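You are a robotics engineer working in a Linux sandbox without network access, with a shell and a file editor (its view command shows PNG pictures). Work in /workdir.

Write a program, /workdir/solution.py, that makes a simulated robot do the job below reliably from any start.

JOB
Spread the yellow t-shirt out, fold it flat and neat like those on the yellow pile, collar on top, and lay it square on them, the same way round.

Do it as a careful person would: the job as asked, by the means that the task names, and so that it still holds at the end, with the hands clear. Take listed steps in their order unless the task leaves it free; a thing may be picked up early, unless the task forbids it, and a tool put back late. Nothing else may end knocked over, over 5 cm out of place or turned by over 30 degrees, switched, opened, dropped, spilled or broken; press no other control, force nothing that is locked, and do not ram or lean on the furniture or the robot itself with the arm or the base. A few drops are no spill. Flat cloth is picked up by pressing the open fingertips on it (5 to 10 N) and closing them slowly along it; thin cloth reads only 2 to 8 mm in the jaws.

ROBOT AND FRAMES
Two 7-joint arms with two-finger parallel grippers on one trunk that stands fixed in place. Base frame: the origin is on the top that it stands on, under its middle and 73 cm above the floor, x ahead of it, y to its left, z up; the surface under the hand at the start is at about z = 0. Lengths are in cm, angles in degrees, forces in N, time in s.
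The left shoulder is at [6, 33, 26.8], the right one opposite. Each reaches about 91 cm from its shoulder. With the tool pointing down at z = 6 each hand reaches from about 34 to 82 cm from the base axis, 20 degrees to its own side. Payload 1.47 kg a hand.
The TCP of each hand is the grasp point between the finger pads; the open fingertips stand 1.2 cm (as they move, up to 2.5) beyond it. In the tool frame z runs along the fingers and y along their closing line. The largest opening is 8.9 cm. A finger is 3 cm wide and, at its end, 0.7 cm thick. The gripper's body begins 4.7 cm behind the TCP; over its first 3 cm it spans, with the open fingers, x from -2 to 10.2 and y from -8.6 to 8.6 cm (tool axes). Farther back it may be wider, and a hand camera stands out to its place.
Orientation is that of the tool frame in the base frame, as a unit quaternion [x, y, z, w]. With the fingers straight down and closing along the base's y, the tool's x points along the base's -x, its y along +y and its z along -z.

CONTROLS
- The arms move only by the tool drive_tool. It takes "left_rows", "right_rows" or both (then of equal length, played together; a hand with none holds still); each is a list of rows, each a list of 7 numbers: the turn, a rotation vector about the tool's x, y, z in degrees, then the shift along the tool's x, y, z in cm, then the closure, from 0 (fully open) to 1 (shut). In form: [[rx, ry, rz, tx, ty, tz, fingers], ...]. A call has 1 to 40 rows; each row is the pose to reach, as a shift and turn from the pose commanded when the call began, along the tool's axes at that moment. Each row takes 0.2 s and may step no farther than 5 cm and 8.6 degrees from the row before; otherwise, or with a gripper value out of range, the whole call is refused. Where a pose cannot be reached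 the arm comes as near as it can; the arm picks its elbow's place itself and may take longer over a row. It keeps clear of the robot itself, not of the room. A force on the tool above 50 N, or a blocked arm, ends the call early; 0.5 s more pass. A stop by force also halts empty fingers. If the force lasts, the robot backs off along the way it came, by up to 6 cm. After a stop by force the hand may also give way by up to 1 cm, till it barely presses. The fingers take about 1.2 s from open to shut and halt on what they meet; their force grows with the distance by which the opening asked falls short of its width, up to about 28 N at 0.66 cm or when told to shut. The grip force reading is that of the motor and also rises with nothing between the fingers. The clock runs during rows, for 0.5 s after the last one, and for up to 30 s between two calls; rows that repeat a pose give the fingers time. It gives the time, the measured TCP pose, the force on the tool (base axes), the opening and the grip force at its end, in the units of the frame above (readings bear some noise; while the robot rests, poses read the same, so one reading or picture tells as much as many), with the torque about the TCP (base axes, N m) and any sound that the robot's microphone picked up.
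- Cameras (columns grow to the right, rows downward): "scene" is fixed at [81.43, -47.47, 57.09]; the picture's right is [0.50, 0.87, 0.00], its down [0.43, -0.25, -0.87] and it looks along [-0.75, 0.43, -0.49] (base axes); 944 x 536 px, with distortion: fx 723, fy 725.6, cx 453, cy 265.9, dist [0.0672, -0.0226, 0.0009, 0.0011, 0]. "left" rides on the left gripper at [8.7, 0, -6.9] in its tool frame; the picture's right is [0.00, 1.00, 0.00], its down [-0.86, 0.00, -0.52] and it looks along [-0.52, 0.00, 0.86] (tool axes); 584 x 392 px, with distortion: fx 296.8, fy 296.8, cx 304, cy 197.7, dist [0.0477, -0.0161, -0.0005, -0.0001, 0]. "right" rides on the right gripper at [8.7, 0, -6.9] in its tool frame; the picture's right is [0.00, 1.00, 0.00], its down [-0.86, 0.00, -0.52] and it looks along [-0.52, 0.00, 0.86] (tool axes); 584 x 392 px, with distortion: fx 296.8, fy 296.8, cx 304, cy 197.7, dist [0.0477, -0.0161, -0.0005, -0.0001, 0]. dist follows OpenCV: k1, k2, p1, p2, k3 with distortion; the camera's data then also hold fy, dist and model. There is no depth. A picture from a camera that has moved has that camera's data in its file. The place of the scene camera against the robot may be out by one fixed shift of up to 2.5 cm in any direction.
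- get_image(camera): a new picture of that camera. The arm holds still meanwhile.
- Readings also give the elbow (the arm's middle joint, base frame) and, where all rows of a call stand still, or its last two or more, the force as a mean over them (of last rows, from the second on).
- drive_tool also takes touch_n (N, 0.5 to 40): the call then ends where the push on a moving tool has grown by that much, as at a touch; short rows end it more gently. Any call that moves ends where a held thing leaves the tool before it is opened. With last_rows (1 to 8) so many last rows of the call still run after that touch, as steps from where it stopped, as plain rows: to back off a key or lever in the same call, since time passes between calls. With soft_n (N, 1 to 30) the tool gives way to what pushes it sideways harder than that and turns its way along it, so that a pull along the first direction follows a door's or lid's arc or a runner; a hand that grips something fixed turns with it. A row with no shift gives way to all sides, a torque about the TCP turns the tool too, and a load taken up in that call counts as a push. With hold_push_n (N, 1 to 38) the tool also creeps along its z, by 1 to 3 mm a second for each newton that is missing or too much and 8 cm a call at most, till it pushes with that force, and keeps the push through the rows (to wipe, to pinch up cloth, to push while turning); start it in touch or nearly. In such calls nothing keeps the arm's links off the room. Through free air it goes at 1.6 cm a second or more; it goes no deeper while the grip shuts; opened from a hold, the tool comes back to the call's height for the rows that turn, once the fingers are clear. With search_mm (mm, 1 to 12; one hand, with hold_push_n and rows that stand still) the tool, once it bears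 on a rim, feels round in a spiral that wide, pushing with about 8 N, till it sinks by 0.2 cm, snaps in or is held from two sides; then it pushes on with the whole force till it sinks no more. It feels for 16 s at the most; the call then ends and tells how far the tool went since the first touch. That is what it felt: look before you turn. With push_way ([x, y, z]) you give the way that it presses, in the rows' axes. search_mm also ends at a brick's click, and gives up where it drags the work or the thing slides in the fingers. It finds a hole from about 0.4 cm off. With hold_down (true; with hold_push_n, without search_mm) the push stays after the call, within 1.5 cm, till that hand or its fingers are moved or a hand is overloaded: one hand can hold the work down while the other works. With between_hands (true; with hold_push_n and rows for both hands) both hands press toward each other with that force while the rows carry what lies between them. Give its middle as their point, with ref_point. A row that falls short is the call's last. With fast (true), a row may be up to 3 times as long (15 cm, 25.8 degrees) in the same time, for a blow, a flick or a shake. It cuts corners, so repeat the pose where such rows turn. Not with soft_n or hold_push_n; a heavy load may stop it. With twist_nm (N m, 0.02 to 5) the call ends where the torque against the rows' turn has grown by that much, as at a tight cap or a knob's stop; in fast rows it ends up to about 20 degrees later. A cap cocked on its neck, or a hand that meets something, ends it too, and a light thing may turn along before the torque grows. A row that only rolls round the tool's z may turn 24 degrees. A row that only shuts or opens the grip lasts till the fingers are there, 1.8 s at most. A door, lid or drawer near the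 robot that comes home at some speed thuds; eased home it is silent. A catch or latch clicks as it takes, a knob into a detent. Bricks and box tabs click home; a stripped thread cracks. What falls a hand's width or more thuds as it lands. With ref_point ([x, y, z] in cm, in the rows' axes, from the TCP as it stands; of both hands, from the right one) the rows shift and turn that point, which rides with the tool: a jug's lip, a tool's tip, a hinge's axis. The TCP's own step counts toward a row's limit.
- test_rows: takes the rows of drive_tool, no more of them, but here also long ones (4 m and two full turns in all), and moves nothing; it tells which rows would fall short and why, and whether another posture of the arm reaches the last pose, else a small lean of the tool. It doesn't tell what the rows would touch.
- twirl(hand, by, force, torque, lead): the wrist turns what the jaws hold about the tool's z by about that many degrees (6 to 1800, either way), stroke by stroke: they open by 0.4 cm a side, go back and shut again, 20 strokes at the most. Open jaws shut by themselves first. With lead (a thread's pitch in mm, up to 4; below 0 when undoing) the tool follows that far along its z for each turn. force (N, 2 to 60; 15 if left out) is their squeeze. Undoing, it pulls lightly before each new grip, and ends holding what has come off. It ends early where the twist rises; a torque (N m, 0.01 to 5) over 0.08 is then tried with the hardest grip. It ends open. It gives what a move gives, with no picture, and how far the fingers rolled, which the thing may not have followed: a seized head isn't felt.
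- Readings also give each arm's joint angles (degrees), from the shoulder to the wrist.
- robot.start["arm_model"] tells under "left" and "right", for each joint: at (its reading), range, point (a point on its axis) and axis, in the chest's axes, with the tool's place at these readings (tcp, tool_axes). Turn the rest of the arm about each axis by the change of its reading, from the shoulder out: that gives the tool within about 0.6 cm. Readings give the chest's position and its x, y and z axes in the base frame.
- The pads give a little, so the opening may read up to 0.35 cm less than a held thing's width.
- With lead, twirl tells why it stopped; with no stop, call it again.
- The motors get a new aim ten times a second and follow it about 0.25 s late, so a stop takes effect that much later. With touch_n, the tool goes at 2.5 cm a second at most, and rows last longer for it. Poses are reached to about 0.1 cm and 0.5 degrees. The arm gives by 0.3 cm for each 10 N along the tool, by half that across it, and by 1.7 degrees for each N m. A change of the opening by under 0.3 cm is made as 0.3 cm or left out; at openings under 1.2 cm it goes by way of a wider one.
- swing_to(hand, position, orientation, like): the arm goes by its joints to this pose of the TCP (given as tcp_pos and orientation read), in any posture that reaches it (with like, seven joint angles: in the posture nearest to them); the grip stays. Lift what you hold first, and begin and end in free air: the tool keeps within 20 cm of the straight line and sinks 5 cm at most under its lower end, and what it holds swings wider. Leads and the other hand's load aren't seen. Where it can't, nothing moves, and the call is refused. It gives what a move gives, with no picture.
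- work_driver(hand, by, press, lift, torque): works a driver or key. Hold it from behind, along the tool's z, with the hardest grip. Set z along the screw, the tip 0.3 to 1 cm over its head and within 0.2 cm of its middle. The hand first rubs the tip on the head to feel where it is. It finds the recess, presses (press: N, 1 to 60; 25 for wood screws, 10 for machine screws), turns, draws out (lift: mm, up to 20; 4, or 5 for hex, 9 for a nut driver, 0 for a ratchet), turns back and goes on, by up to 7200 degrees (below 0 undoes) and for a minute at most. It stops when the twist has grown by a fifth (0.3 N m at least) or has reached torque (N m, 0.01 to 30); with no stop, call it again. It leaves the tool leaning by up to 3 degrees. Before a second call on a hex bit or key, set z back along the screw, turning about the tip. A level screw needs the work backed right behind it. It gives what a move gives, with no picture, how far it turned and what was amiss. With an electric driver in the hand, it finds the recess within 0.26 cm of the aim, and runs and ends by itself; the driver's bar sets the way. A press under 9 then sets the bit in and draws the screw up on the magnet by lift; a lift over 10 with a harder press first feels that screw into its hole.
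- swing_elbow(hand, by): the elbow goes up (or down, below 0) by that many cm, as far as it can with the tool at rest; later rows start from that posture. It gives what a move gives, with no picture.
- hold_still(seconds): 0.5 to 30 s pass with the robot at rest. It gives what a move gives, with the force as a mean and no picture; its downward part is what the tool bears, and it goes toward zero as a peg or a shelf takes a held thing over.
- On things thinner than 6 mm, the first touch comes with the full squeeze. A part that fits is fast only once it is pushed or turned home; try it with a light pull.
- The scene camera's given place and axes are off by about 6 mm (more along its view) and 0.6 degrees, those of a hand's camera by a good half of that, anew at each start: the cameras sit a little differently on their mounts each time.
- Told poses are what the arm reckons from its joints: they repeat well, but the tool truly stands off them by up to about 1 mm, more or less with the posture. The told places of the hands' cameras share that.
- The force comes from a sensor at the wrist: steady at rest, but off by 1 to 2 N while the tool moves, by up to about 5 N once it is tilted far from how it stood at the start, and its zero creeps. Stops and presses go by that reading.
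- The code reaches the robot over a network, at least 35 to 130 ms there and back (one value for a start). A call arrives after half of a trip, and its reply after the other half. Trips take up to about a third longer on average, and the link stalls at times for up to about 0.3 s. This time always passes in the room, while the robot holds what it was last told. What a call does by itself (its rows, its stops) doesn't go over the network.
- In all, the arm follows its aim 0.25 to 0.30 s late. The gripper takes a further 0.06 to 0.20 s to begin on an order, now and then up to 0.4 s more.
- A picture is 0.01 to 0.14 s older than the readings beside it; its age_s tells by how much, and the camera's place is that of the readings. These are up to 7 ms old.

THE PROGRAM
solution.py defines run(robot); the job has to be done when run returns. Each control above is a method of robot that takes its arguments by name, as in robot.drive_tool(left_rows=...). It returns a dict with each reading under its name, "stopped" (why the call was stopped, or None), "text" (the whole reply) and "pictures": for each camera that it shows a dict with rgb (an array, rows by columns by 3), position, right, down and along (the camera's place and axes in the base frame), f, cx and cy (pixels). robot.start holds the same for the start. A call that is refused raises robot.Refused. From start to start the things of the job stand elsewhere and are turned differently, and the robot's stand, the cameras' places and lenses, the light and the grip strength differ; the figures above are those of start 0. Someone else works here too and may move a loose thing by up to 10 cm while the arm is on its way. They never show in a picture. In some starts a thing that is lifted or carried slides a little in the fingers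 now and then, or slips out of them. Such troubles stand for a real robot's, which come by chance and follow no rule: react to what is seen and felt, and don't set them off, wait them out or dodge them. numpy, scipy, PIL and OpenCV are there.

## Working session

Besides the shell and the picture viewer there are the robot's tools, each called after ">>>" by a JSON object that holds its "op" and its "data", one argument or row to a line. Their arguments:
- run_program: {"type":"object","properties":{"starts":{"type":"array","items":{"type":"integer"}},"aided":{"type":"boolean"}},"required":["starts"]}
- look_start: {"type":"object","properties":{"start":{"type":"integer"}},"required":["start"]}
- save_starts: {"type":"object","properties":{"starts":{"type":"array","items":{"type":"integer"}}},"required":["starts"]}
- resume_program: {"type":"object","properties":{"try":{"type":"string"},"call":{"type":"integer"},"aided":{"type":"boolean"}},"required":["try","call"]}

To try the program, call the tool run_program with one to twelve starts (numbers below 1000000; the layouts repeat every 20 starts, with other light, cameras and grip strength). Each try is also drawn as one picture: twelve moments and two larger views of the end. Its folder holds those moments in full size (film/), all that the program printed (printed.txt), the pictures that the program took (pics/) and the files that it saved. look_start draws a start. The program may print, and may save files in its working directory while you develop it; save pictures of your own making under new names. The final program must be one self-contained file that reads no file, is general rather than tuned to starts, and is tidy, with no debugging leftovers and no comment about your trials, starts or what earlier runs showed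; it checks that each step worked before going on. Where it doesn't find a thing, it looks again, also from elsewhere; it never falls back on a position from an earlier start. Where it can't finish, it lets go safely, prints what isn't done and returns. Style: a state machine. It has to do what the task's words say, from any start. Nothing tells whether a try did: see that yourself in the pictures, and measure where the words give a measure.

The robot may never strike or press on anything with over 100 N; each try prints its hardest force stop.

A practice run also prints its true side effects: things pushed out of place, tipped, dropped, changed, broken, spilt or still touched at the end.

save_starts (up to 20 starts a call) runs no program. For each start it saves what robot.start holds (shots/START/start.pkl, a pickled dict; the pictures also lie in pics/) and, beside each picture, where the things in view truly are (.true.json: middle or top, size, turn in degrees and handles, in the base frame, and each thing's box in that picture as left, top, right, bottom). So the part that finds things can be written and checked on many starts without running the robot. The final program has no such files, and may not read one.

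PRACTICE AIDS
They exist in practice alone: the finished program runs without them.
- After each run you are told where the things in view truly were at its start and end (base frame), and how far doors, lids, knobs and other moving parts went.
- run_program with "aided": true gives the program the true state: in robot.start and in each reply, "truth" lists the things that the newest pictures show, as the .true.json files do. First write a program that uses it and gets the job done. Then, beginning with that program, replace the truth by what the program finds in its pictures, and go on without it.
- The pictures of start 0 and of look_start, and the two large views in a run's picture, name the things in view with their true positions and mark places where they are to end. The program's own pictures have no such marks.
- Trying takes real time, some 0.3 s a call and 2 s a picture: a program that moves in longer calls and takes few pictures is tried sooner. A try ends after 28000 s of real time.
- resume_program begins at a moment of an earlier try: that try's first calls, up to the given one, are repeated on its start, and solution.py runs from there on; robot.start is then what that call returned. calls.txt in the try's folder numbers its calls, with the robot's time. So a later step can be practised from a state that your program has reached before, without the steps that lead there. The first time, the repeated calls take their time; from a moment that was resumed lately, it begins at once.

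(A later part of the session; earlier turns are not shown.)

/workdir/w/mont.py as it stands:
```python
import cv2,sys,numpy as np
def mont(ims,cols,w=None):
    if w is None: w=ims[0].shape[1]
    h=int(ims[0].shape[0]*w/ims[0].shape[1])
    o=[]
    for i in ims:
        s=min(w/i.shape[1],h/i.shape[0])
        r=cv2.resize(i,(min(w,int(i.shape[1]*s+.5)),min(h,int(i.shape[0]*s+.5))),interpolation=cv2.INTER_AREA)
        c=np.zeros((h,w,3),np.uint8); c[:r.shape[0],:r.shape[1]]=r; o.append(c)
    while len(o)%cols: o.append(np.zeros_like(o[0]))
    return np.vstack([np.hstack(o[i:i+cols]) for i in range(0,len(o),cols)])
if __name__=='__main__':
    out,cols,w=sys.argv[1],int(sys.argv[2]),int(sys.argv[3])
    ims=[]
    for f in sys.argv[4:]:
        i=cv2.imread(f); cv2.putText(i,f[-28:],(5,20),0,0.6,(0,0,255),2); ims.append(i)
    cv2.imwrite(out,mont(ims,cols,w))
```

View /workdir/w/m.png

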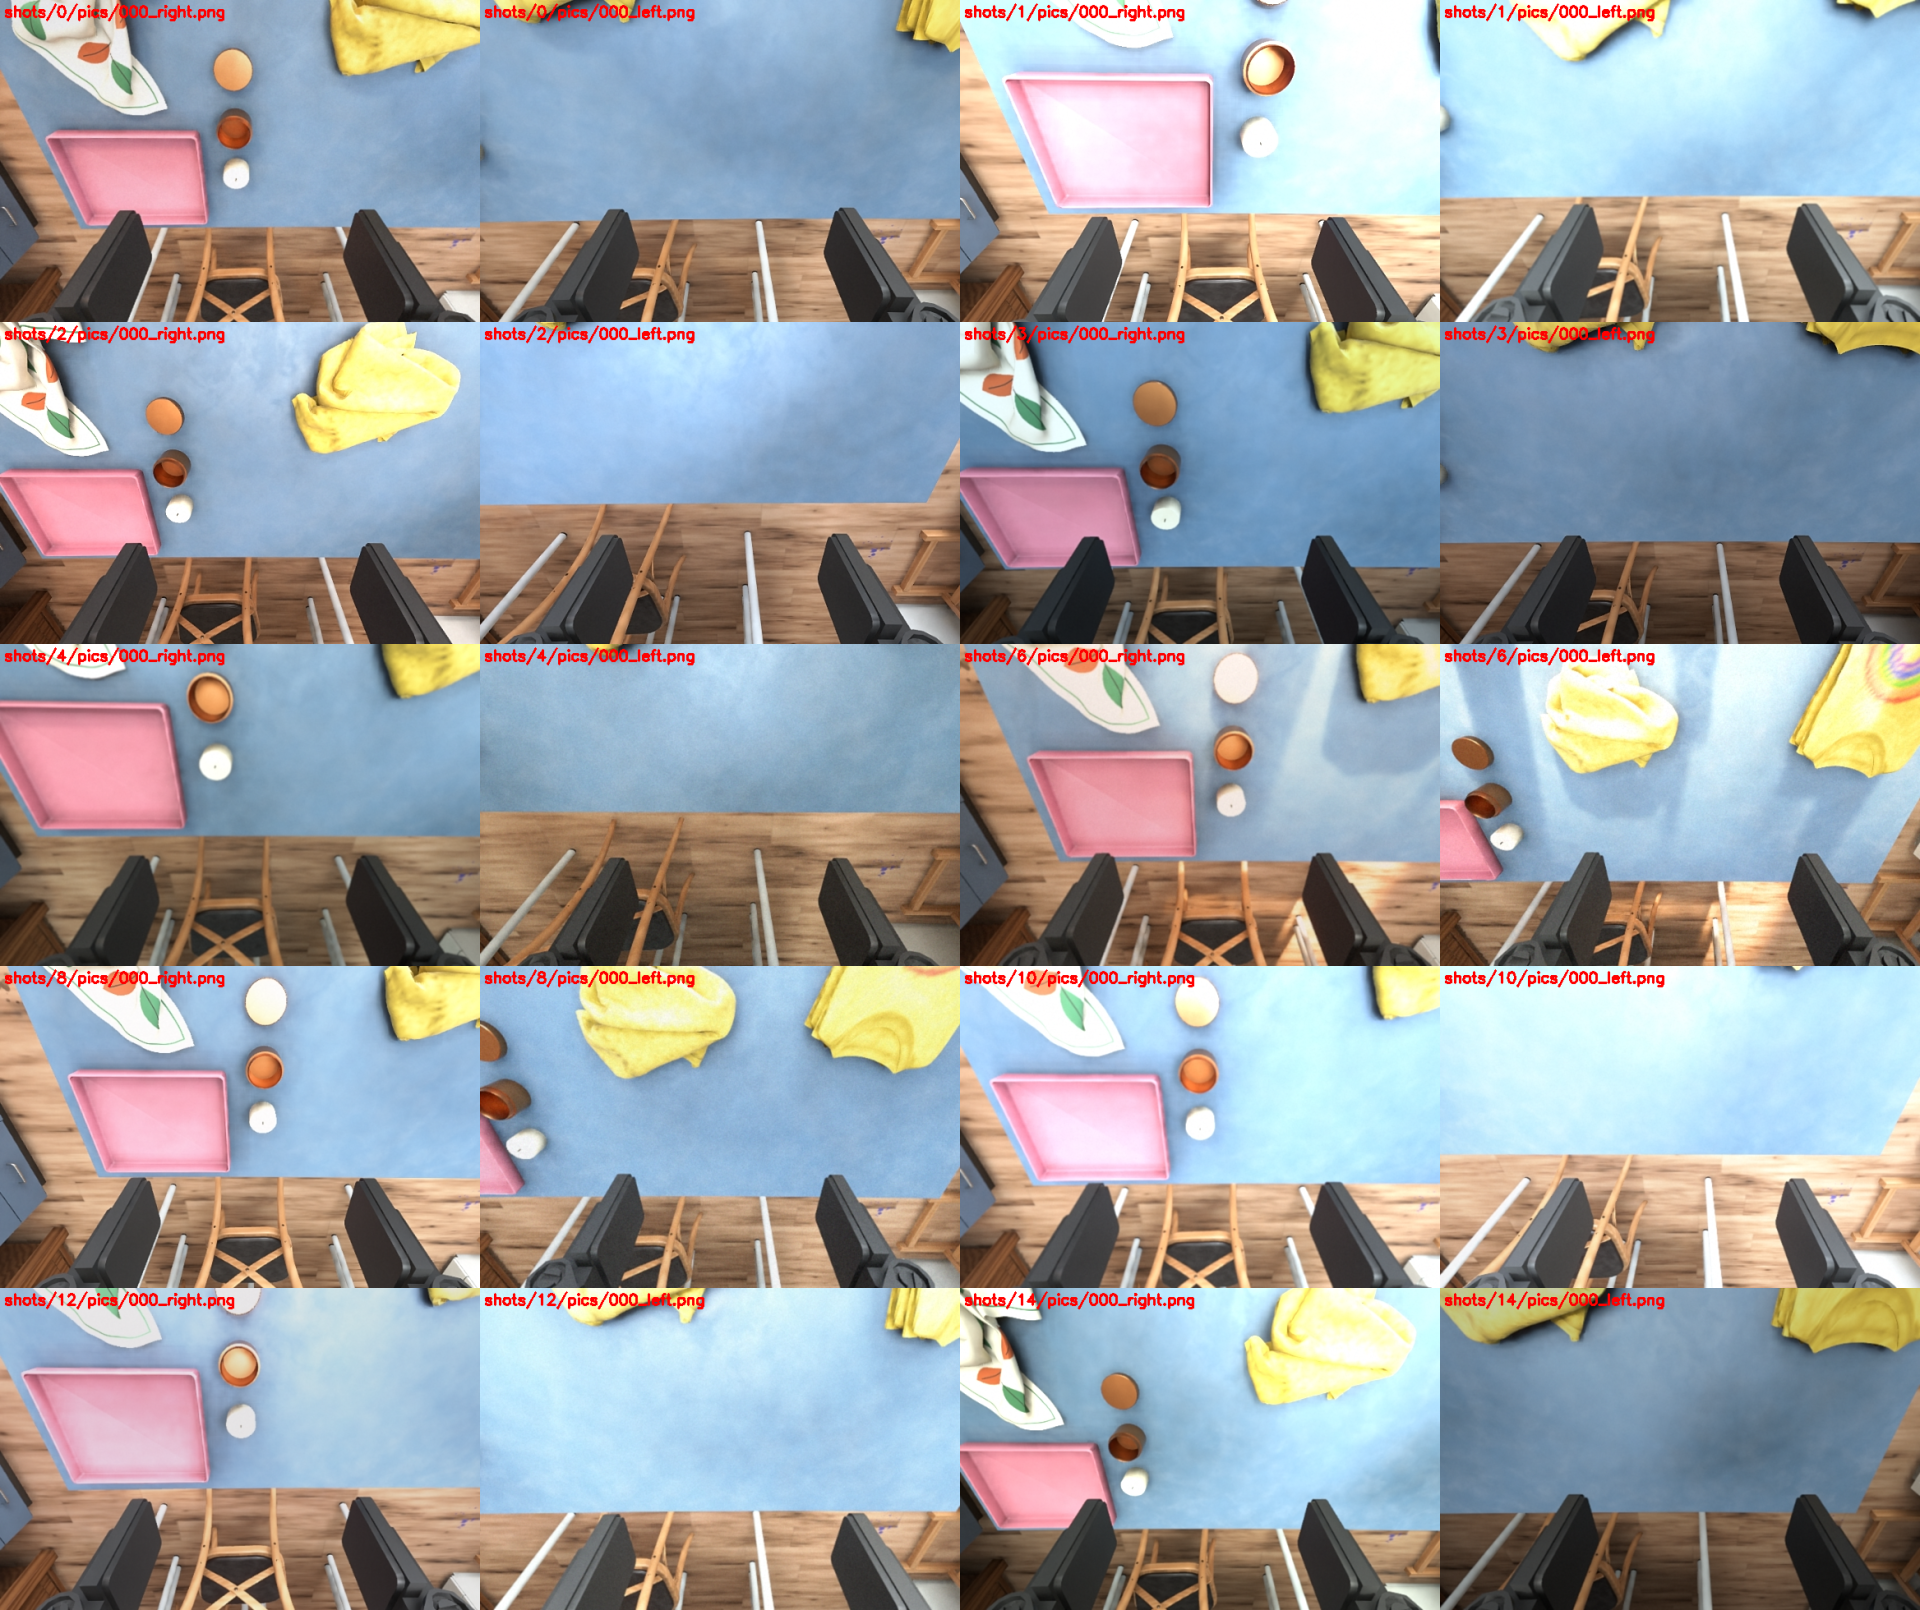

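View /workdir/w/m2.png

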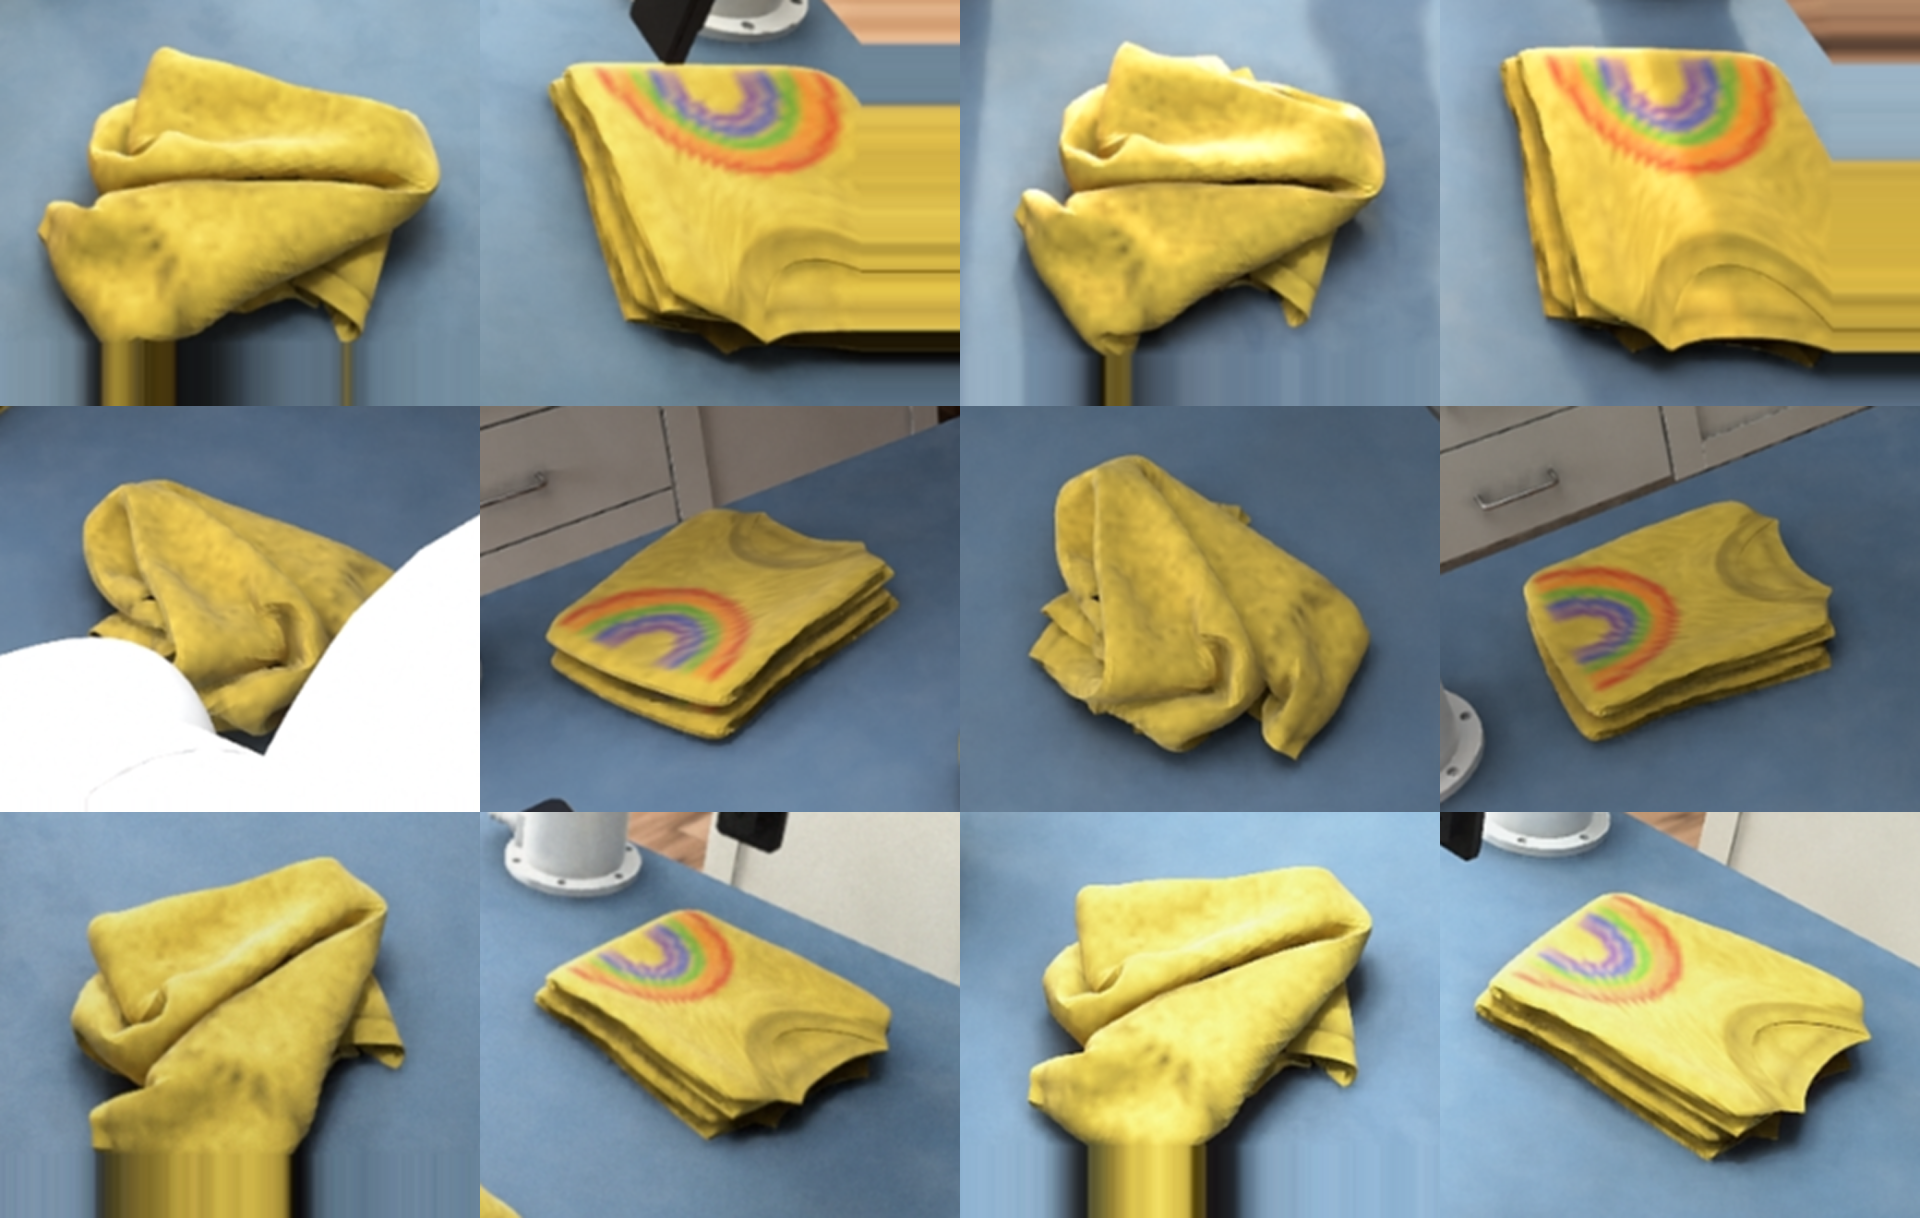

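```bash
cd /workdir; cat > w/lib0.py <<'E'
import time, pickle
import numpy as np, cv2
from scipy.spatial.transform import Rotation as Rot

SIDES=('left','right')
def tool(yaw=0.0,pitch=0.0,roll=0.0):
    """yaw: direction of the tool's x (camera side) in the base frame; pitch>0 tips the fingers toward that side"""
    return Rot.from_euler('z',yaw,degrees=True)*Rot.from_euler('x',180,degrees=True)*Rot.from_euler('y',pitch,degrees=True)*Rot.from_euler('x',roll,degrees=True)

class Bot:
    def __init__(s,robot):
        s.r=robot; s.last=robot.start; s.n=0; s.t0=time.time()
        s.grip={h:(0.0 if robot.start[h+'_grip_width']>8 else 1.0 if robot.start[h+'_grip_width']<1.5 else 1-robot.start[h+'_grip_width']/8.9) for h in SIDES}
    def pos(s,h): return np.array(s.last[h+'_tcp_pos'],float)
    def rot(s,h): return Rot.from_quat(s.last[h+'_orientation'])
    def log(s,tag=''):
        L=s.last
        print(tag,'t=%.1f real=%.0f'%(L['clock'],time.time()-s.t0),L.get('stopped'),*[f"| {h[0]} {L[h+'_tcp_pos']} F{L[h+'_ft_force']} w{L[h+'_grip_width']}" for h in SIDES],flush=True)
    def joints(s):
        print('   ',[s.last[h+'_joint angles'] for h in SIDES],[s.last[h+'_elbow'] for h in SIDES])
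    def go(s,left=None,right=None,step=4.0,turn=8.0,**kw):
        """each: list of (pos,rot,grip[,rows]) waypoints, None = keep"""
        W={h:w for h,w in (('left',left),('right',right)) if w is not None}
        W={h:(w if isinstance(w,list) else [w]) for h,w in W.items()}
        cur={h:(s.pos(h),s.rot(h),s.grip[h]) for h in W}
        seq={h:[] for h in W}
        for i in range(max(len(w) for w in W.values())):
            nxt={}; n=1
            for h,w in W.items():
                t=list(w[min(i,len(w)-1)])+[None]*3
                p=cur[h][0] if t[0] is None else np.array(t[0],float); r=cur[h][1] if t[1] is None else t[1]; g=cur[h][2] if t[2] is None else t[2]
                nxt[h]=(p,r,g)
                n=max(n,int(np.ceil(np.linalg.norm(p-cur[h][0])/step)),int(np.ceil(np.degrees((cur[h][1].inv()*r).magnitude())/turn)),t[3] or 1)
            for h in W:
                rv=(cur[h][1].inv()*nxt[h][1]).as_rotvec()
                for k in range(1,n+1):
                    u=k/n
                    seq[h].append((cur[h][0]+(nxt[h][0]-cur[h][0])*u,cur[h][1]*Rot.from_rotvec(rv*u),cur[h][2]+(nxt[h][2]-cur[h][2])*u))
            cur=nxt
        return s.play(seq,**kw)
    def play(s,seq,**kw):
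        N=len(next(iter(seq.values())))
        for a in range(0,N,40):
            args={}
            for h in seq:
                p0,ri=s.pos(h),s.rot(h).inv()
                args[h+'_rows']=[[*map(float,(ri*r).as_rotvec(degrees=True)),*map(float,ri.apply(p-p0)),float(np.clip(g,0,1))] for p,r,g in seq[h][a:a+40]]
            s.last=s.r.drive_tool(**args,**kw)
            for h in seq: s.grip[h]=args[h+'_rows'][-1][6]
            if s.last['stopped']: break
        return s.last
    def swing(s,h,p,r,**kw):
        s.last=s.r.swing_to(hand=h,position=list(map(float,p)),orientation=list(map(float,r.as_quat())),**kw); return s.last
    def pic(s,cam):
        o=s.r.get_image(camera=cam)
        if 'truth' in o: print('   truth',[ {k:t[k] for k in t if k!='box'} for t in o['truth'] if t['name']=='yellow t-shirt'])
        return o['pictures'][cam]
E
cat > w/e1.py <<'E'
def run(robot):
    b=Bot(robot)
    b.log('start')
    b.go(left=([40,25,35],tool(180),0),right=([38,-25,35],tool(180),0)); b.log(); print(b.last['text']); print(b.last.keys(), b.last['pictures'].keys() if 'pictures' in b.last else None)
    b.go(left=[(None,tool(90+0),0)],right=[(None,tool(-90),0)]); b.log(); b.joints()
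    b.go(left=[([40,22,40],tool(0,31),0)],right=[([33,-20,40],tool(0,31),0)]); b.log(); b.joints()
    for c in ('left','right','scene'): b.pic(c); b.log(c)
E
cat w/lib0.py w/e1.py > solution.py
```

```text
(no output)
```

>>> {"op": "run_program", "data": {
  "starts": [0],
  "aided": true
}}

```text
start 0: the program ran to its end; ended at 8 s after 6 calls; force stops 0; side effects: none; picture: runs/002_start0/film.png
truly, at the start (base frame, cm): yellow t-shirt middle [29.6, -20.0, 2.8], its own corners (two of the hem, then the upper outer ends) [[25.3, -22.8, 0.2], [27.6, -17.1, 0.2], [23.9, -14.9, 1.0], [30.8, -26.7, 0.1]], the middle of its top edge [35.6, -18.2, 1.5], 21% lying open; candle tin lid middle [38.0, -44.0, 0.7], turned -90.0 degrees; gift candle tin middle [47.0, -44.0, 2.3], turned -90.0 degrees; gift candle middle [56.0, -44.0, 1.8], turned -90.0 degrees; leaf cloth middle [28.4, -61.2, 2.1], its own corners [[18.5, -60.0, 1.0], [27.3, -57.9, 0.1], [43.9, -54.9, 1.0], [28.4, -72.2, 0.2]], 28% lying open; folded yellow t-shirt middle [30.4, 26.4, 3.1], turned -82.0 degrees; folded yellow t-shirt middle [30.6, 26.1, 1.0], turned -84.0 degrees; pink gift tray middle [58.0, -62.5, 1.5], turned -90.0 degrees
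truly, at the end (base frame, cm): yellow t-shirt middle [29.6, -20.0, 2.8], its own corners (two of the hem, then the upper outer ends) [[25.3, -22.8, 0.2], [27.6, -17.1, 0.2], [23.9, -14.9, 1.0], [30.8, -26.7, 0.1]], the middle of its top edge [35.6, -18.2, 1.5], 21% lying open; folded yellow t-shirt middle [30.4, 26.4, 3.1], turned -82.0 degrees; folded yellow t-shirt middle [30.6, 26.1, 1.0], turned -84.0 degrees; candle tin lid middle [38.0, -44.0, 0.7], turned -90.0 degrees; gift candle tin middle [47.0, -44.0, 2.3], turned -90.0 degrees; gift candle middle [56.0, -44.0, 1.8], turned -90.0 degrees
.0]
chest position: [-0.01, -0.0, 26.78]
chest axes: [[1.0, 0.0001, 0.0], [-0.0001, 1.0, 0.0], [0.0, 0.0, 1.0]]
dict_keys(['stopped', 'text', 'clock', 'left_tcp_pos', 'left_orientation', 'left_ft_force', 'left_wrist_torque', 'left_grip_width', 'left_grip_force', 'left_joint angles', 'left_elbow', 'right_tcp_pos', 'right_orientation', 'right_ft_force', 'right_wrist_torque', 'right_grip_width', 'right_grip_force', 'right_joint angles', 'right_elbow', "left joints allow a turn about the tool's z of", "right joints allow a turn about the tool's z of", 'chest position', 'chest axes', 'truth', 'pictures']) dict_keys([])
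 t=6.1 real=9 None | l [39.97, 25.1, 35.04] F[-0.4, -0.1, -0.5] w8.87 | r [38.01, -25.0, 34.96] F[0.1, 0.0, -0.4] w8.87
    [[154.4, -98.6, -22.2, 109.0, -67.3, 156.3, -175.4], [-27.1, -34.3, 29.2, 123.1, 16.0, 87.7, 87.0]] [[33.61, 44.1, 27.2], [-4.09, -24.92, 53.6]]
 t=7.6 real=13 None | l [39.92, 25.01, 34.95] F[-0.2, -0.3, -0.2] w8.87 | r [37.58, -24.55, 35.39] F[0.0, -0.3, 0.0] w8.87
    [[154.4, -98.7, -22.4, 109.3, -67.3, 156.2, -175.3], [-24.8, -36.2, 28.7, 124.1, 14.7, 86.7, 81.6]] [[33.61, 44.01, 27.18], [-5.3, -25.0, 53.2]]
   truth [{'name': 'yellow t-shirt', 'centre': [29.6, -20.0, 2.8], 'corners': [[38.9, -26.3, 0.1], [29.6, -8.3, 2.3], [20.6, -16.0, 0.7], [29.3, -31.1, 1.2]], 'top_z': 7.1, 'own_corners': [[25.3, -22.8, 0.2], [27.6, -17.1, 0.2], [23.9, -14.9, 1.0], [30.8, -26.7, 0.1]], 'lies_open': 0.21, 'neck': [35.6, -18.2, 1.5]}]
left t=7.6 real=14 None | l [39.92, 25.01, 34.95] F[-0.2, -0.3, -0.2] w8.87 | r [37.58, -24.55, 35.39] F[0.0, -0.3, 0.0] w8.87
   truth [{'name': 'yellow t-shirt', 'centre': [29.6, -20.0, 2.8], 'corners': [[38.9, -26.3, 0.1], [29.6, -8.3, 2.3], [20.6, -16.0, 0.7], [29.3, -31.1, 1.2]], 'top_z': 7.1, 'own_corners': [[25.3, -22.8, 0.2], [27.6, -17.1, 0.2], [23.9, -14.9, 1.0], [30.8, -26.7, 0.1]], 'lies_open': 0.21, 'neck': [35.6, -18.2, 1.5]}]
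right t=7.6 real=16 None | l [39.92, 25.01, 34.95] F[-0.2, -0.3, -0.2] w8.87 | r [37.58, -24.55, 35.39] F[0.0, -0.3, 0.0] w8.87
   truth [{'name': 'yellow t-shirt', 'centre': [29.6, -20.0, 2.8], 'corners': [[38.9, -26.3, 0.1], [29.6, -8.3, 2.3], [20.6, -16.0, 0.7], [29.3, -31.1, 1.2]], 'top_z': 7.1, 'own_corners': [[25.3, -22.8, 0.2], [27.6, -17.1, 0.2], [23.9, -14.9, 1.0], [30.8, -26.7, 0.1]], 'lies_open': 0.21, 'neck': [35.6, -18.2, 1.5]}]
scene t=7.6 real=19 None | l [39.92, 25.01, 34.95] F[-0.2, -0.3, -0.2] w8.87 | r [37.58, -24.55, 35.39] F[0.0, -0.3, 0.0] w8.87
```

```bash
cd /workdir; ls -R runs/002_start0; cat runs/002_start0/calls.txt | cut -c1-300; head -c 3000 runs/002_start0/printed.txt
```

```text
runs/002_start0:
calls.txt
film
film.png
pics
printed.txt
solution.py

runs/002_start0/film:
00_0s.png
01_0s.png
02_6s.png
03_6s.png
04_6s.png
05_6s.png
06_8s.png
07_8s.png
08_8s.png
09_8s.png
10_8s.png
11_8s.png

runs/002_start0/pics:
000_left.json
000_left.png
000_right.json
000_right.png
000_scene.json
000_scene.png
005_left.json
005_left.png
006_right.json
006_right.png
007_scene.json
007_scene.png
1 2.4 s drive_tool
2 6.1 s drive_tool
3 7.6 s drive_tool
4 7.7 s get_image
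5 7.7 s get_image
6 7.8 s get_image
start t=0.0 real=0 None | l [46.08, -3.22, 28.35] F[0.0, 0.0, 0.0] w8.87 | r [39.1, -41.77, 33.23] F[0.0, 0.0, 0.0] w8.87
 t=2.4 real=3 None | l [39.96, 25.03, 35.02] F[0.1, -0.3, 0.2] w8.87 | r [37.98, -24.99, 34.98] F[0.0, 0.0, 0.0] w8.87
clock: 2.4
left_tcp_pos: [39.96, 25.03, 35.02]
left_orientation: [0.001, 1.0, -0.002, 0.0]
left_ft_force: [0.1, -0.3, 0.2]
left_wrist_torque: [0.04, 0.02, 0.0]
left_grip_width: 8.87
left_grip_force: 0.0
left_joint angles: [22.5, -25.2, -7.3, 121.0, -2.9, 84.0, -163.9]
left_elbow: [-0.92, 36.61, 55.5]
right_tcp_pos: [37.98, -24.99, 34.98]
right_orientation: [0.0, 1.0, 0.0, 0.0]
right_ft_force: [0.0, 0.0, 0.0]
right_wrist_torque: [0.01, -0.01, 0.0]
right_grip_width: 8.87
right_grip_force: 0.0
right_joint angles: [-50.7, -44.9, 41.7, 121.9, 28.0, 94.3, 163.7]
right_elbow: [-2.61, -16.91, 50.3]
left joints allow a turn about the tool's z of: [80.0, -360.0]
right joints allow a turn about the tool's z of: [60.0, -360.0]
chest position: [-0.01, -0.0, 26.78]
chest axes: [[1.0, 0.0001, 0.0], [-0.0001, 1.0, 0.0], [0.0, 0.0, 1.0]]
dict_keys(['stopped', 'text', 'clock', 'left_tcp_pos', 'left_orientation', 'left_ft_force', 'left_wrist_torque', 'left_grip_width', 'left_grip_force', 'left_joint angles', 'left_elbow', 'right_tcp_pos', 'right_orientation', 'right_ft_force', 'right_wrist_torque', 'right_grip_width', 'right_grip_force', 'right_joint angles', 'right_elbow', "left joints allow a turn about the tool's z of", "right joints allow a turn about the tool's z of", 'chest position', 'chest axes', 'truth', 'pictures']) dict_keys([])
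 t=6.1 real=9 None | l [39.97, 25.1, 35.04] F[-0.4, -0.1, -0.5] w8.87 | r [38.01, -25.0, 34.96] F[0.1, 0.0, -0.4] w8.87
    [[154.4, -98.6, -22.2, 109.0, -67.3, 156.3, -175.4], [-27.1, -34.3, 29.2, 123.1, 16.0, 87.7, 87.0]] [[33.61, 44.1, 27.2], [-4.09, -24.92, 53.6]]
 t=7.6 real=13 None | l [39.92, 25.01, 34.95] F[-0.2, -0.3, -0.2] w8.87 | r [37.58, -24.55, 35.39] F[0.0, -0.3, 0.0] w8.87
    [[154.4, -98.7, -22.4, 109.3, -67.3, 156.2, -175.3], [-24.8, -36.2, 28.7, 124.1, 14.7, 86.7, 81.6]] [[33.61, 44.01, 27.18], [-5.3, -25.0, 53.2]]
   truth [{'name': 'yellow t-shirt', 'centre': [29.6, -20.0, 2.8], 'corners': [[38.9, -26.3, 0.1], [29.6, -8.3, 2.3], [20.6, -16.0, 0.7], [29.3, -31.1, 1.2]], 'top_z': 7.1, 'own_corners': [[25.3, -22.8, 0.2], [27.6, -17.1, 0.2], [23.9, -14.9, 1.0], [30.8, -26.7, 0.1]], 'lies_open': 0.21, 'neck': [35.6, -18.2, 1.5]}]
left t=7.6 real=14 None | l [39.92, 25.01, 34.95] F[-0.2, -0.3, -0.2] w8.87 | r [37.58, -24.55, 35.39] F[0.0, -0.3, 0.0] w8.87
   truth [{'name': 'yellow t-shirt', 'centre': [29.6, -20.0, 2.8], 'corners': [[38.9, -26.3, 0.1], [29.6, -8.3, 2.3], [20.6, -16.0, 0.7], [29.3, -31.1, 1.2]], 'top_z': 7.1, 'own_corners': [[25.3, -22.8, 0.2], [27.6, -17.1, 0.2], [23.9, -14.9, 1.0], [30.8, -26.7, 0.1]], 'lies_open': 0.21, 'neck': [35.6, -18.2, 1.5]}]
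right t=7.6 real=16 None | l [39.92, 25.01, 34.95] F[-0.2, -0.3, -0.2] w8.87 | r [37.58, -24.55, 35.39] F[0.0, -
```

View /workdir/runs/002_start0/film.png

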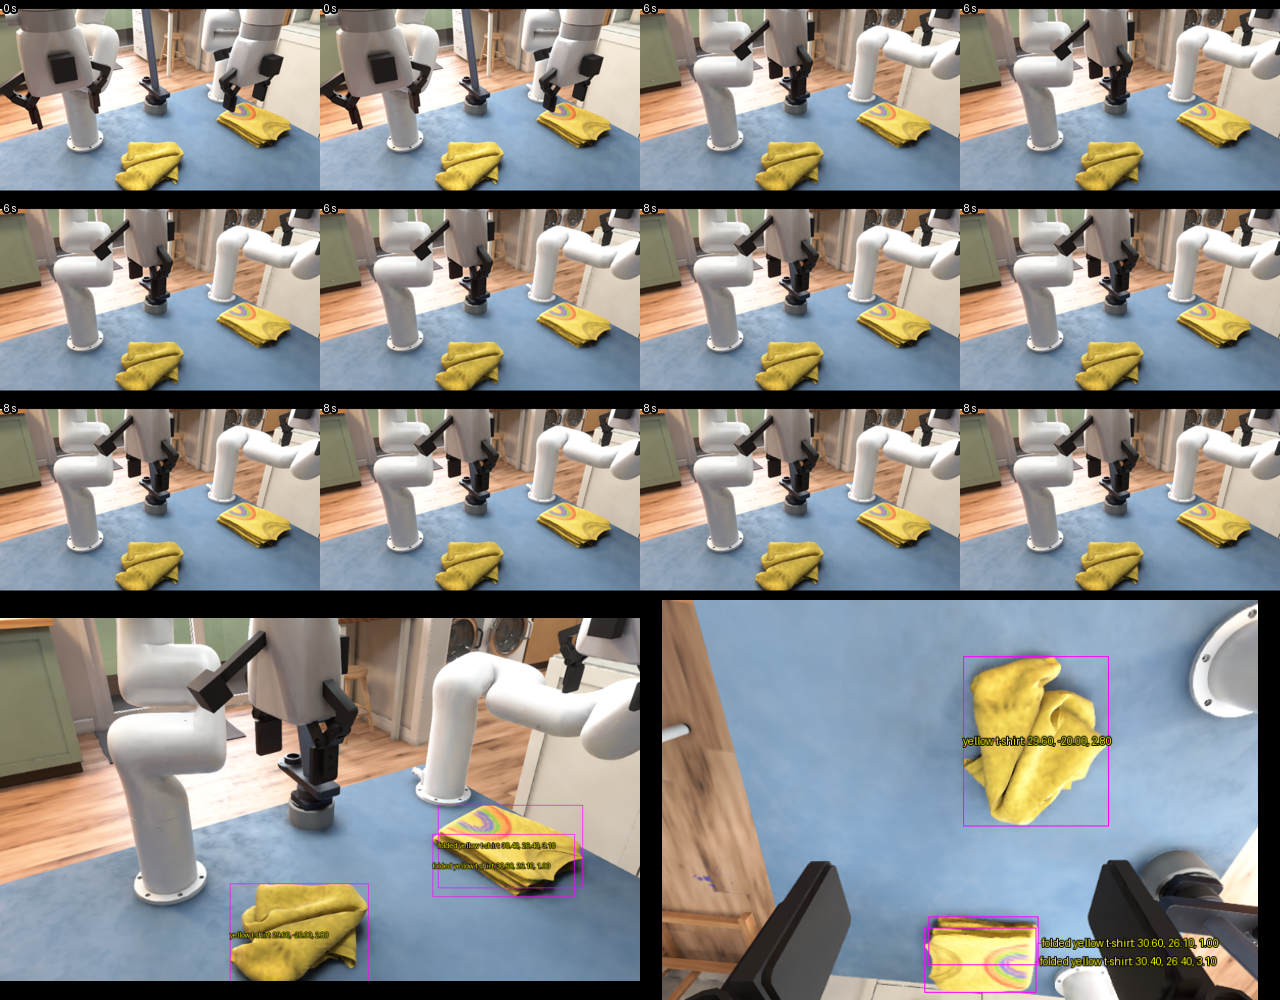

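```bash
cd /workdir; cat > w/kin.py <<'E'
class Kin:
    def __init__(s,start,h):
        m=start['arm_model'][h]; c=np.array(start['chest position'])
        s.q0=np.radians(m['at']); s.lim=np.radians(m['range'])
        s.pt=np.array(m['point'])+c; s.ax=np.array(m['axis']); s.ax/=np.linalg.norm(s.ax,axis=1)[:,None]
        s.tcp=np.array(m['tcp'])+c; s.R=Rot.from_matrix(np.array(m['tool_axes']).T).as_matrix()
        s.sign=np.sign(s.ax[0,2])
    def fk(s,q):
        R=np.eye(3); t=np.zeros(3); P=[]; A=[]
        for p,a,d in zip(s.pt,s.ax,q-s.q0):
            P.append(R@p+t); A.append(R@a)
            r=cv2.Rodrigues(a*d)[0]
            t=t+R@(p-r@p); R=R@r
        return R@s.tcp+t,R@s.R,np.array(P),np.array(A)
    def ik(s,p,rot,q=None,iters=60):
        Rt=rot.as_matrix(); p=np.array(p,float)
        if q is None:
            az=np.arctan2(p[1]-s.pt[0,1],p[0]-s.pt[0,0]); yaw=np.arctan2(Rt[0,1],-Rt[1,1])
            d=(az-yaw+np.pi)%(2*np.pi)-np.pi
            q=np.array([az*s.sign,0,0,1.5,0,1.5,d*s.sign])
        q=np.array(q,float)
        for i in range(iters):
            t,R,P,A=s.fk(q)
            e=np.r_[(p-t)/30,cv2.Rodrigues(Rt@R.T)[0].ravel()]
            J=np.vstack([np.cross(A,t-P).T/30,A.T])
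            Ji=J.T@np.linalg.inv(J@J.T+2e-3*np.eye(6))
            z=np.zeros(7); z[2]=-0.3*q[2]*(i<iters-10)
            dq=Ji@e+z-Ji@(J@z)
            dq*=min(1,0.4/max(np.abs(dq).max(),1e-9))
            q=np.clip(q+dq,s.lim[:,0]+.03,s.lim[:,1]-.03)
        t,R,P,A=s.fk(q)
        return q,np.linalg.norm(p-t)+np.degrees(np.linalg.norm(cv2.Rodrigues(Rt@R.T)[0]))/3
E
cat w/lib0.py w/kin.py > w/L.py; python3 - <<'E'
import sys; sys.path.insert(0,'w')
from L import *
st=pickle.load(open('shots/0/start.pkl','rb'))
np.set_printoptions(precision=1,suppress=True,linewidth=200)
for h,q in (('left',[22.5, -25.2, -7.3, 121.0, -2.9, 84.0, -163.9]),('right',[-50.7, -44.9, 41.7, 121.9, 28.0, 94.3, 163.7])):
    k=Kin(st,h); t,R,P,A=k.fk(np.radians(q)); print(t,R,P)
    for p,r in (([40,22,40],tool(0,31)),([33,-20,40],tool(0,31)),([40,-10,2],tool(0,0)),([40,-10,60],tool(0,0)),([40,-10,70],tool(0,0)),([40,-10,70],tool(0,60)),([20,-10,1],tool(0,0)),([65,-30,1],tool(0,0))):
        q,e=k.ik(p,r); print(h,p,np.degrees(q),round(e,2))
k=Kin(st,'left')
for z in (1,15,30,45,55,65):
  print('z',z)
  for x in range(15,76,10):
    print(x,''.join('#' if k.ik([x,y,z],tool(-30,0))[1]<.3 else '.' for y in range(-45,50,5)))
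E
```

```text
[40. 25. 35.] [[-1.  0. -0.]
 [ 0.  1. -0.]
 [ 0. -0. -1.]] [[ 6.  33.  26.8]
 [ 6.  33.  26.8]
 [-5.5 37.8 53.3]
 [-0.9 36.6 55.5]
 [32.7 27.2 59.6]
 [32.7 27.2 59.6]
 [40.  25.1 49.9]]
left [40, 22, 40] [ 24.5 -45.6   0.3 137.4 -14.1  60.4  28.8] 0.0
left [33, -20, 40] [ 74.2  15.5   0.   76.3 -30.2  80.4  77.3] 0.0
left [40, -10, 2] [ 51.6  32.   -0.  109.9  -0.   38.1  51.7] 0.0
left [40, -10, 60] [ 51.8  19.1  -0.4  40.1   0.1 117.3  51.5] 10.37
left [40, -10, 70] [ 52.4  14.3  -1.1  40.1   0.2 119.6  51.1] 18.34
left [40, -10, 70] [ 74.3  18.    0.   38.4 -56.8  94.6  53.6] 0.0
left [20, -10, 1] [ 71.9  20.   -0.  132.6  -0.   27.4  72. ] 0.0
left [65, -30, 1] [46.9 82.8 -0.1 20.4  0.1 70.3 46.9] 13.29
[ 37.9 -25.   34.9] [[-1. -0. -0.]
 [-0.  1. -0.]
 [ 0. -0. -1.]] [[  6.  -33.   26.8]
 [  6.  -33.   26.8]
 [ -7.1 -17.   47.5]
 [ -2.6 -16.9  50.3]
 [ 30.7 -22.8  59.6]
 [ 30.7 -22.8  59.6]
 [ 38.  -25.   49.9]]
right [40, 22, 40] [ 68.3  26.    0.   61.8 -29.   80.9  70.1] 0.0
right [33, -20, 40] [ 37.5 -55.5   1.2 140.9 -18.8  70.5  40.9] 0.0
right [40, -10, 2] [ 34.1  12.8  -0.  141.5  -0.   25.7  34.1] 0.0
right [40, -10, 60] [ 34.2  15.7  -0.2  30.3   0.1 133.6  34. ] 2.12
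right [40, -10, 70] [ 40.    5.6  -6.1  40.9  -0.7 130.   32. ] 11.81
right [40, -10, 70] [ 57.4 -23.9   0.9  86.9 -48.1  79.8  50.5] 0.0
right [20, -10, 1] [ 58.6  -5.5  -0.  169.4  -0.   16.   58.6] 0.0
right [65, -30, 1] [ 2.9 39.8 -0.  98.1 -0.  42.   2.9] 0.0
z 1
15 ..##########.......
25 ..############....#
35 ...################
45 ....###############
55 .....##############
65 ........###########
75 ...........########
z 15
15 ..############....#
25 ..#################
35 ...################
45 ....###############
55 ......#############
65 ........###########
75 ............#######
z 30
15 ...################
25 ...################
35 ....###############
45 .....##############
55 .......############
65 ..........#########
75 ...................
z 45
15 .....##############
25 .....##############
35 ......#############
45 ........###########
55 ..........#########
65 ...................
75 ...................
z 55
15 .......############
25 ........###########
35 .........##########
45 ...........########
55 ...................
65 ...................
75 ...................
z 65
15 ............#######
25 .............######
35 ...................
45 ...................
55 ...................
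65 ...................
75 ...................
```

```bash
cd /workdir; cat >> w/kin.py <<'E'
def swing(b,h,p,r):
    if not hasattr(b,'kin'): b.kin={x:Kin(b.r.start,x) for x in SIDES}
    q,e=b.kin[h].ik(p,r)
    if e>.5: print('ik err',e)
    b.swing(h,p,r,like=[float(v) for v in np.degrees(q)]); b.log('swing'); b.joints()
E
cat > w/e2.py <<'E'
def run(robot):
    b=Bot(robot)
    b.log('start')
    swing(b,'left',[36,26,30],tool(0,31))
    swing(b,'right',[34,-20,28],tool(0,31))
    for c in ('left','right'): b.pic(c); b.log(c)
    b.go(right=[([30,-20,14],tool(0,0),0.2)]); b.log()
    b.go(right=[([30,-20,2.5],None,0.2)],touch_n=6); b.log()
    b.go(right=[(None,None,1,8)]); b.log()
    b.go(right=[([36,-12,52],None,1)]); b.log(); b.joints()
    b.pic('scene')
    swing(b,'left',[38,24,30],tool(-90,-60))
    b.pic('left'); b.log()
    b.go(right=[(None,tool(60),1)]); b.log(); b.joints()
    b.pic('left'); b.pic('scene'); b.log()
E
cat w/lib0.py w/kin.py w/e2.py > solution.py
```

```text
(no output)
```

>>> {"op": "run_program", "data": {
  "starts": [0],
  "aided": true
}}

```text
start 0: the program ran to its end; ended at 25 s after 14 calls; force stops 0; side effects: print tee is still touched; picture: runs/003_start0/film.png
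truly, at the start (base frame, cm): yellow t-shirt middle [29.6, -20.0, 2.8], its own corners (two of the hem, then the upper outer ends) [[25.3, -22.8, 0.2], [27.6, -17.1, 0.2], [23.9, -14.9, 1.0], [30.8, -26.7, 0.1]], the middle of its top edge [35.6, -18.2, 1.5], 21% lying open; candle tin lid middle [38.0, -44.0, 0.7], turned -90.0 degrees; gift candle tin middle [47.0, -44.0, 2.3], turned -90.0 degrees; gift candle middle [56.0, -44.0, 1.8], turned -90.0 degrees; leaf cloth middle [28.4, -61.2, 2.1], its own corners [[18.5, -60.0, 1.0], [27.3, -57.9, 0.1], [43.9, -54.9, 1.0], [28.4, -72.2, 0.2]], 28% lying open; folded yellow t-shirt middle [30.4, 26.4, 3.1], turned -82.0 degrees; folded yellow t-shirt middle [30.6, 26.1, 1.0], turned -84.0 degrees; pink gift tray middle [58.0, -62.5, 1.5], turned -90.0 degrees
truly, at the end (base frame, cm): yellow t-shirt middle [36.0, -13.0, 43.9], its own corners (two of the hem, then the upper outer ends) [[40.4, -17.3, 33.8], [33.2, -16.6, 37.5], [31.9, -17.0, 43.9], [41.1, -15.6, 35.5]], the middle of its top edge [38.4, -6.7, 33.9], 14% lying open; folded yellow t-shirt middle [30.4, 26.4, 3.1], turned -82.0 degrees; folded yellow t-shirt middle [30.6, 26.1, 1.0], turned -84.0 degrees
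6] w7.08
 t=17.4 real=172 None | l [36.04, 26.01, 30.01] F[-1.0, 0.1, -1.2] w8.87 | r [30.25, -19.77, 3.65] F[-0.5, 1.1, 9.7] w0.87
 t=20.6 real=237 None | l [36.04, 26.01, 30.01] F[-1.1, 0.0, -1.3] w8.87 | r [36.02, -12.14, 51.61] F[-0.1, 0.1, -0.5] w0.84
    [[18.2, -60.8, 0.5, 160.4, -11.4, 51.5, 23.4], [40.7, -10.1, -4.7, 78.6, -1.1, 111.7, 35.7]] [[-15.92, 40.1, 45.7], [6.32, -33.29, 56.59]]
   truth [{'name': 'yellow t-shirt', 'centre': [35.5, -12.5, 44.4], 'corners': [[47.1, -15.8, 40.7], [37.4, -5.2, 44.5], [23.7, -9.1, 42.4], [31.0, -19.7, 36.6]], 'top_z': 52.9, 'own_corners': [[33.8, -19.0, 34.3], [30.8, -12.0, 37.8], [29.9, -10.9, 44.2], [36.6, -17.9, 35.9]], 'lies_open': 0.15, 'neck': [41.9, -12.2, 35.4]}]
swing t=22.7 real=264 None | l [38.04, 23.97, 29.99] F[-0.2, -0.9, -0.9] w8.87 | r [36.04, -12.19, 51.56] F[0.0, 0.0, -0.8] w0.84
    [[44.9, -1.3, 0.7, 118.8, -39.9, 108.4, -41.3], [40.7, -10.3, -4.7, 78.9, -1.1, 111.5, 35.7]] [[9.2, 29.69, 56.21], [6.19, -33.39, 56.61]]
   truth [{'name': 'yellow t-shirt', 'centre': [35.5, -12.6, 44.3], 'corners': [[47.2, -16.0, 40.7], [37.5, -5.2, 44.4], [23.7, -9.2, 42.3], [31.0, -19.7, 36.5]], 'top_z': 52.9, 'own_corners': [[33.8, -18.9, 34.2], [30.8, -12.0, 37.7], [29.9, -11.0, 44.1], [36.8, -18.1, 35.8]], 'lies_open': 0.15, 'neck': [42.2, -11.9, 35.3]}]
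 t=22.7 real=268 None | l [38.04, 23.97, 29.99] F[-0.2, -0.9, -0.9] w8.87 | r [36.04, -12.19, 51.56] F[0.0, 0.0, -0.8] w0.84
 t=24.9 real=295 None | l [38.04, 24.03, 30.01] F[-0.1, -0.9, -0.6] w8.87 | r [36.07, -12.18, 51.56] F[0.2, 0.0, -0.4] w0.75
    [[44.8, -1.4, 0.7, 118.8, -39.9, 108.4, -41.2], [44.7, -10.6, -8.2, 79.2, -1.4, 111.1, -23.4]] [[9.2, 29.8, 56.2], [6.29, -33.71, 56.61]]
   truth [{'name': 'yellow t-shirt', 'centre': [36.0, -13.0, 43.9], 'corners': [[45.8, -6.0, 39.4], [31.7, -7.4, 44.0], [26.9, -21.2, 42.0], [40.0, -20.2, 36.2]], 'top_z': 52.8, 'own_corners': [[40.2, -17.5, 33.8], [33.1, -16.7, 37.5], [31.9, -17.0, 43.9], [41.1, -15.6, 35.5]], 'lies_open': 0.15, 'neck': [38.4, -6.7, 33.9]}]
   truth [{'name': 'yellow t-shirt', 'centre': [36.0, -13.0, 43.9], 'corners': [[45.8, -6.0, 39.4], [31.7, -7.4, 44.0], [26.8, -21.0, 42.0], [40.0, -20.2, 36.2]], 'top_z': 52.8, 'own_corners': [[40.3, -17.3, 33.8], [33.2, -16.6, 37.5], [31.9, -17.0, 43.9], [41.1, -15.6, 35.5]], 'lies_open': 0.14, 'neck': [38.4, -6.7, 33.9]}]
 t=24.9 real=301 None | l [38.04, 24.03, 30.01] F[-0.1, -0.9, -0.6] w8.87 | r [36.07, -12.18, 51.56] F[0.2, 0.0, -0.4] w0.75
```

```bash
cd /workdir; grep -v truth runs/003_start0/printed.txt; cat runs/003_start0/calls.txt; ls runs/003_start0/pics; python3 w/mont.py w/m.png 2 944 $(ls runs/003_start0/pics/*.png | grep -v 000_)
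```

```text
start t=0.0 real=0 None | l [46.08, -3.22, 28.35] F[0.0, 0.0, 0.0] w8.87 | r [39.1, -41.77, 33.23] F[0.0, 0.0, 0.0] w8.87
swing t=4.0 real=6 None | l [36.05, 26.0, 30.03] F[-1.0, 0.0, -1.1] w8.87 | r [39.1, -41.77, 33.23] F[0.0, 0.2, 0.0] w8.87
    [[18.2, -60.8, 0.5, 160.4, -11.4, 51.5, 23.5], [-60.2, -33.5, 33.5, 124.4, 17.8, 84.9, 147.0]] [[-15.92, 40.11, 45.7], [2.31, -20.7, 53.61]]
swing t=6.8 real=10 None | l [36.04, 26.01, 30.01] F[-1.0, 0.0, -1.1] w8.87 | r [34.02, -19.99, 27.95] F[0.2, -0.2, -0.2] w8.87
    [[18.2, -60.8, 0.5, 160.4, -11.4, 51.5, 23.4], [33.8, -57.9, 1.1, 161.5, -20.5, 51.9, 43.8]] [[-15.89, 40.2, 45.69], [-12.4, -45.21, 46.81]]
left t=6.8 real=13 None | l [36.04, 26.01, 30.01] F[-1.0, 0.0, -1.1] w8.87 | r [34.02, -19.99, 27.95] F[0.2, -0.2, -0.2] w8.87
right t=6.8 real=14 None | l [36.04, 26.01, 30.01] F[-1.0, 0.0, -1.1] w8.87 | r [34.02, -19.99, 27.95] F[0.2, -0.2, -0.2] w8.87
 t=8.2 real=16 None | l [36.04, 26.0, 30.02] F[-1.0, 0.0, -1.2] w8.87 | r [29.97, -20.07, 14.0] F[0.1, -0.1, -0.1] w7.08
 t=13.5 real=76 stopped in row 3 (right hand): the force on the tool changed by as much as was asked; the commanded pose now lies on the row's line, as far along as the tool got | l [36.04, 26.01, 30.01] F[-1.0, 0.0, -1.3] w8.87 | r [30.08, -19.93, 3.37] F[-0.4, 0.1, 3.6] w7.08
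 t=17.4 real=172 None | l [36.04, 26.01, 30.01] F[-1.0, 0.1, -1.2] w8.87 | r [30.25, -19.77, 3.65] F[-0.5, 1.1, 9.7] w0.87
 t=20.6 real=237 None | l [36.04, 26.01, 30.01] F[-1.1, 0.0, -1.3] w8.87 | r [36.02, -12.14, 51.61] F[-0.1, 0.1, -0.5] w0.84
    [[18.2, -60.8, 0.5, 160.4, -11.4, 51.5, 23.4], [40.7, -10.1, -4.7, 78.6, -1.1, 111.7, 35.7]] [[-15.92, 40.1, 45.7], [6.32, -33.29, 56.59]]
swing t=22.7 real=264 None | l [38.04, 23.97, 29.99] F[-0.2, -0.9, -0.9] w8.87 | r [36.04, -12.19, 51.56] F[0.0, 0.0, -0.8] w0.84
    [[44.9, -1.3, 0.7, 118.8, -39.9, 108.4, -41.3], [40.7, -10.3, -4.7, 78.9, -1.1, 111.5, 35.7]] [[9.2, 29.69, 56.21], [6.19, -33.39, 56.61]]
 t=22.7 real=268 None | l [38.04, 23.97, 29.99] F[-0.2, -0.9, -0.9] w8.87 | r [36.04, -12.19, 51.56] F[0.0, 0.0, -0.8] w0.84
 t=24.9 real=295 None | l [38.04, 24.03, 30.01] F[-0.1, -0.9, -0.6] w8.87 | r [36.07, -12.18, 51.56] F[0.2, 0.0, -0.4] w0.75
    [[44.8, -1.4, 0.7, 118.8, -39.9, 108.4, -41.2], [44.7, -10.6, -8.2, 79.2, -1.4, 111.1, -23.4]] [[9.2, 29.8, 56.2], [6.29, -33.71, 56.61]]
 t=24.9 real=301 None | l [38.04, 24.03, 30.01] F[-0.1, -0.9, -0.6] w8.87 | r [36.07, -12.18, 51.56] F[0.2, 0.0, -0.4] w0.75
1 4.0 s swing_to
2 6.8 s swing_to
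3 6.8 s get_image
4 6.8 s get_image
5 8.2 s drive_tool
6 13.5 s drive_tool
7 17.4 s drive_tool
8 20.6 s drive_tool
9 20.6 s get_image
10 22.7 s swing_to
11 22.8 s get_image
12 24.9 s drive_tool
13 25.0 s get_image
14 25.0 s get_image
000_left.json
000_left.png
000_right.json
000_right.png
000_scene.json
000_scene.png
004_left.json
004_left.png
005_right.json
005_right.png
012_scene.json
012_scene.png
014_left.json
014_left.png
016_left.json
016_left.png
017_scene.json
017_scene.png
```

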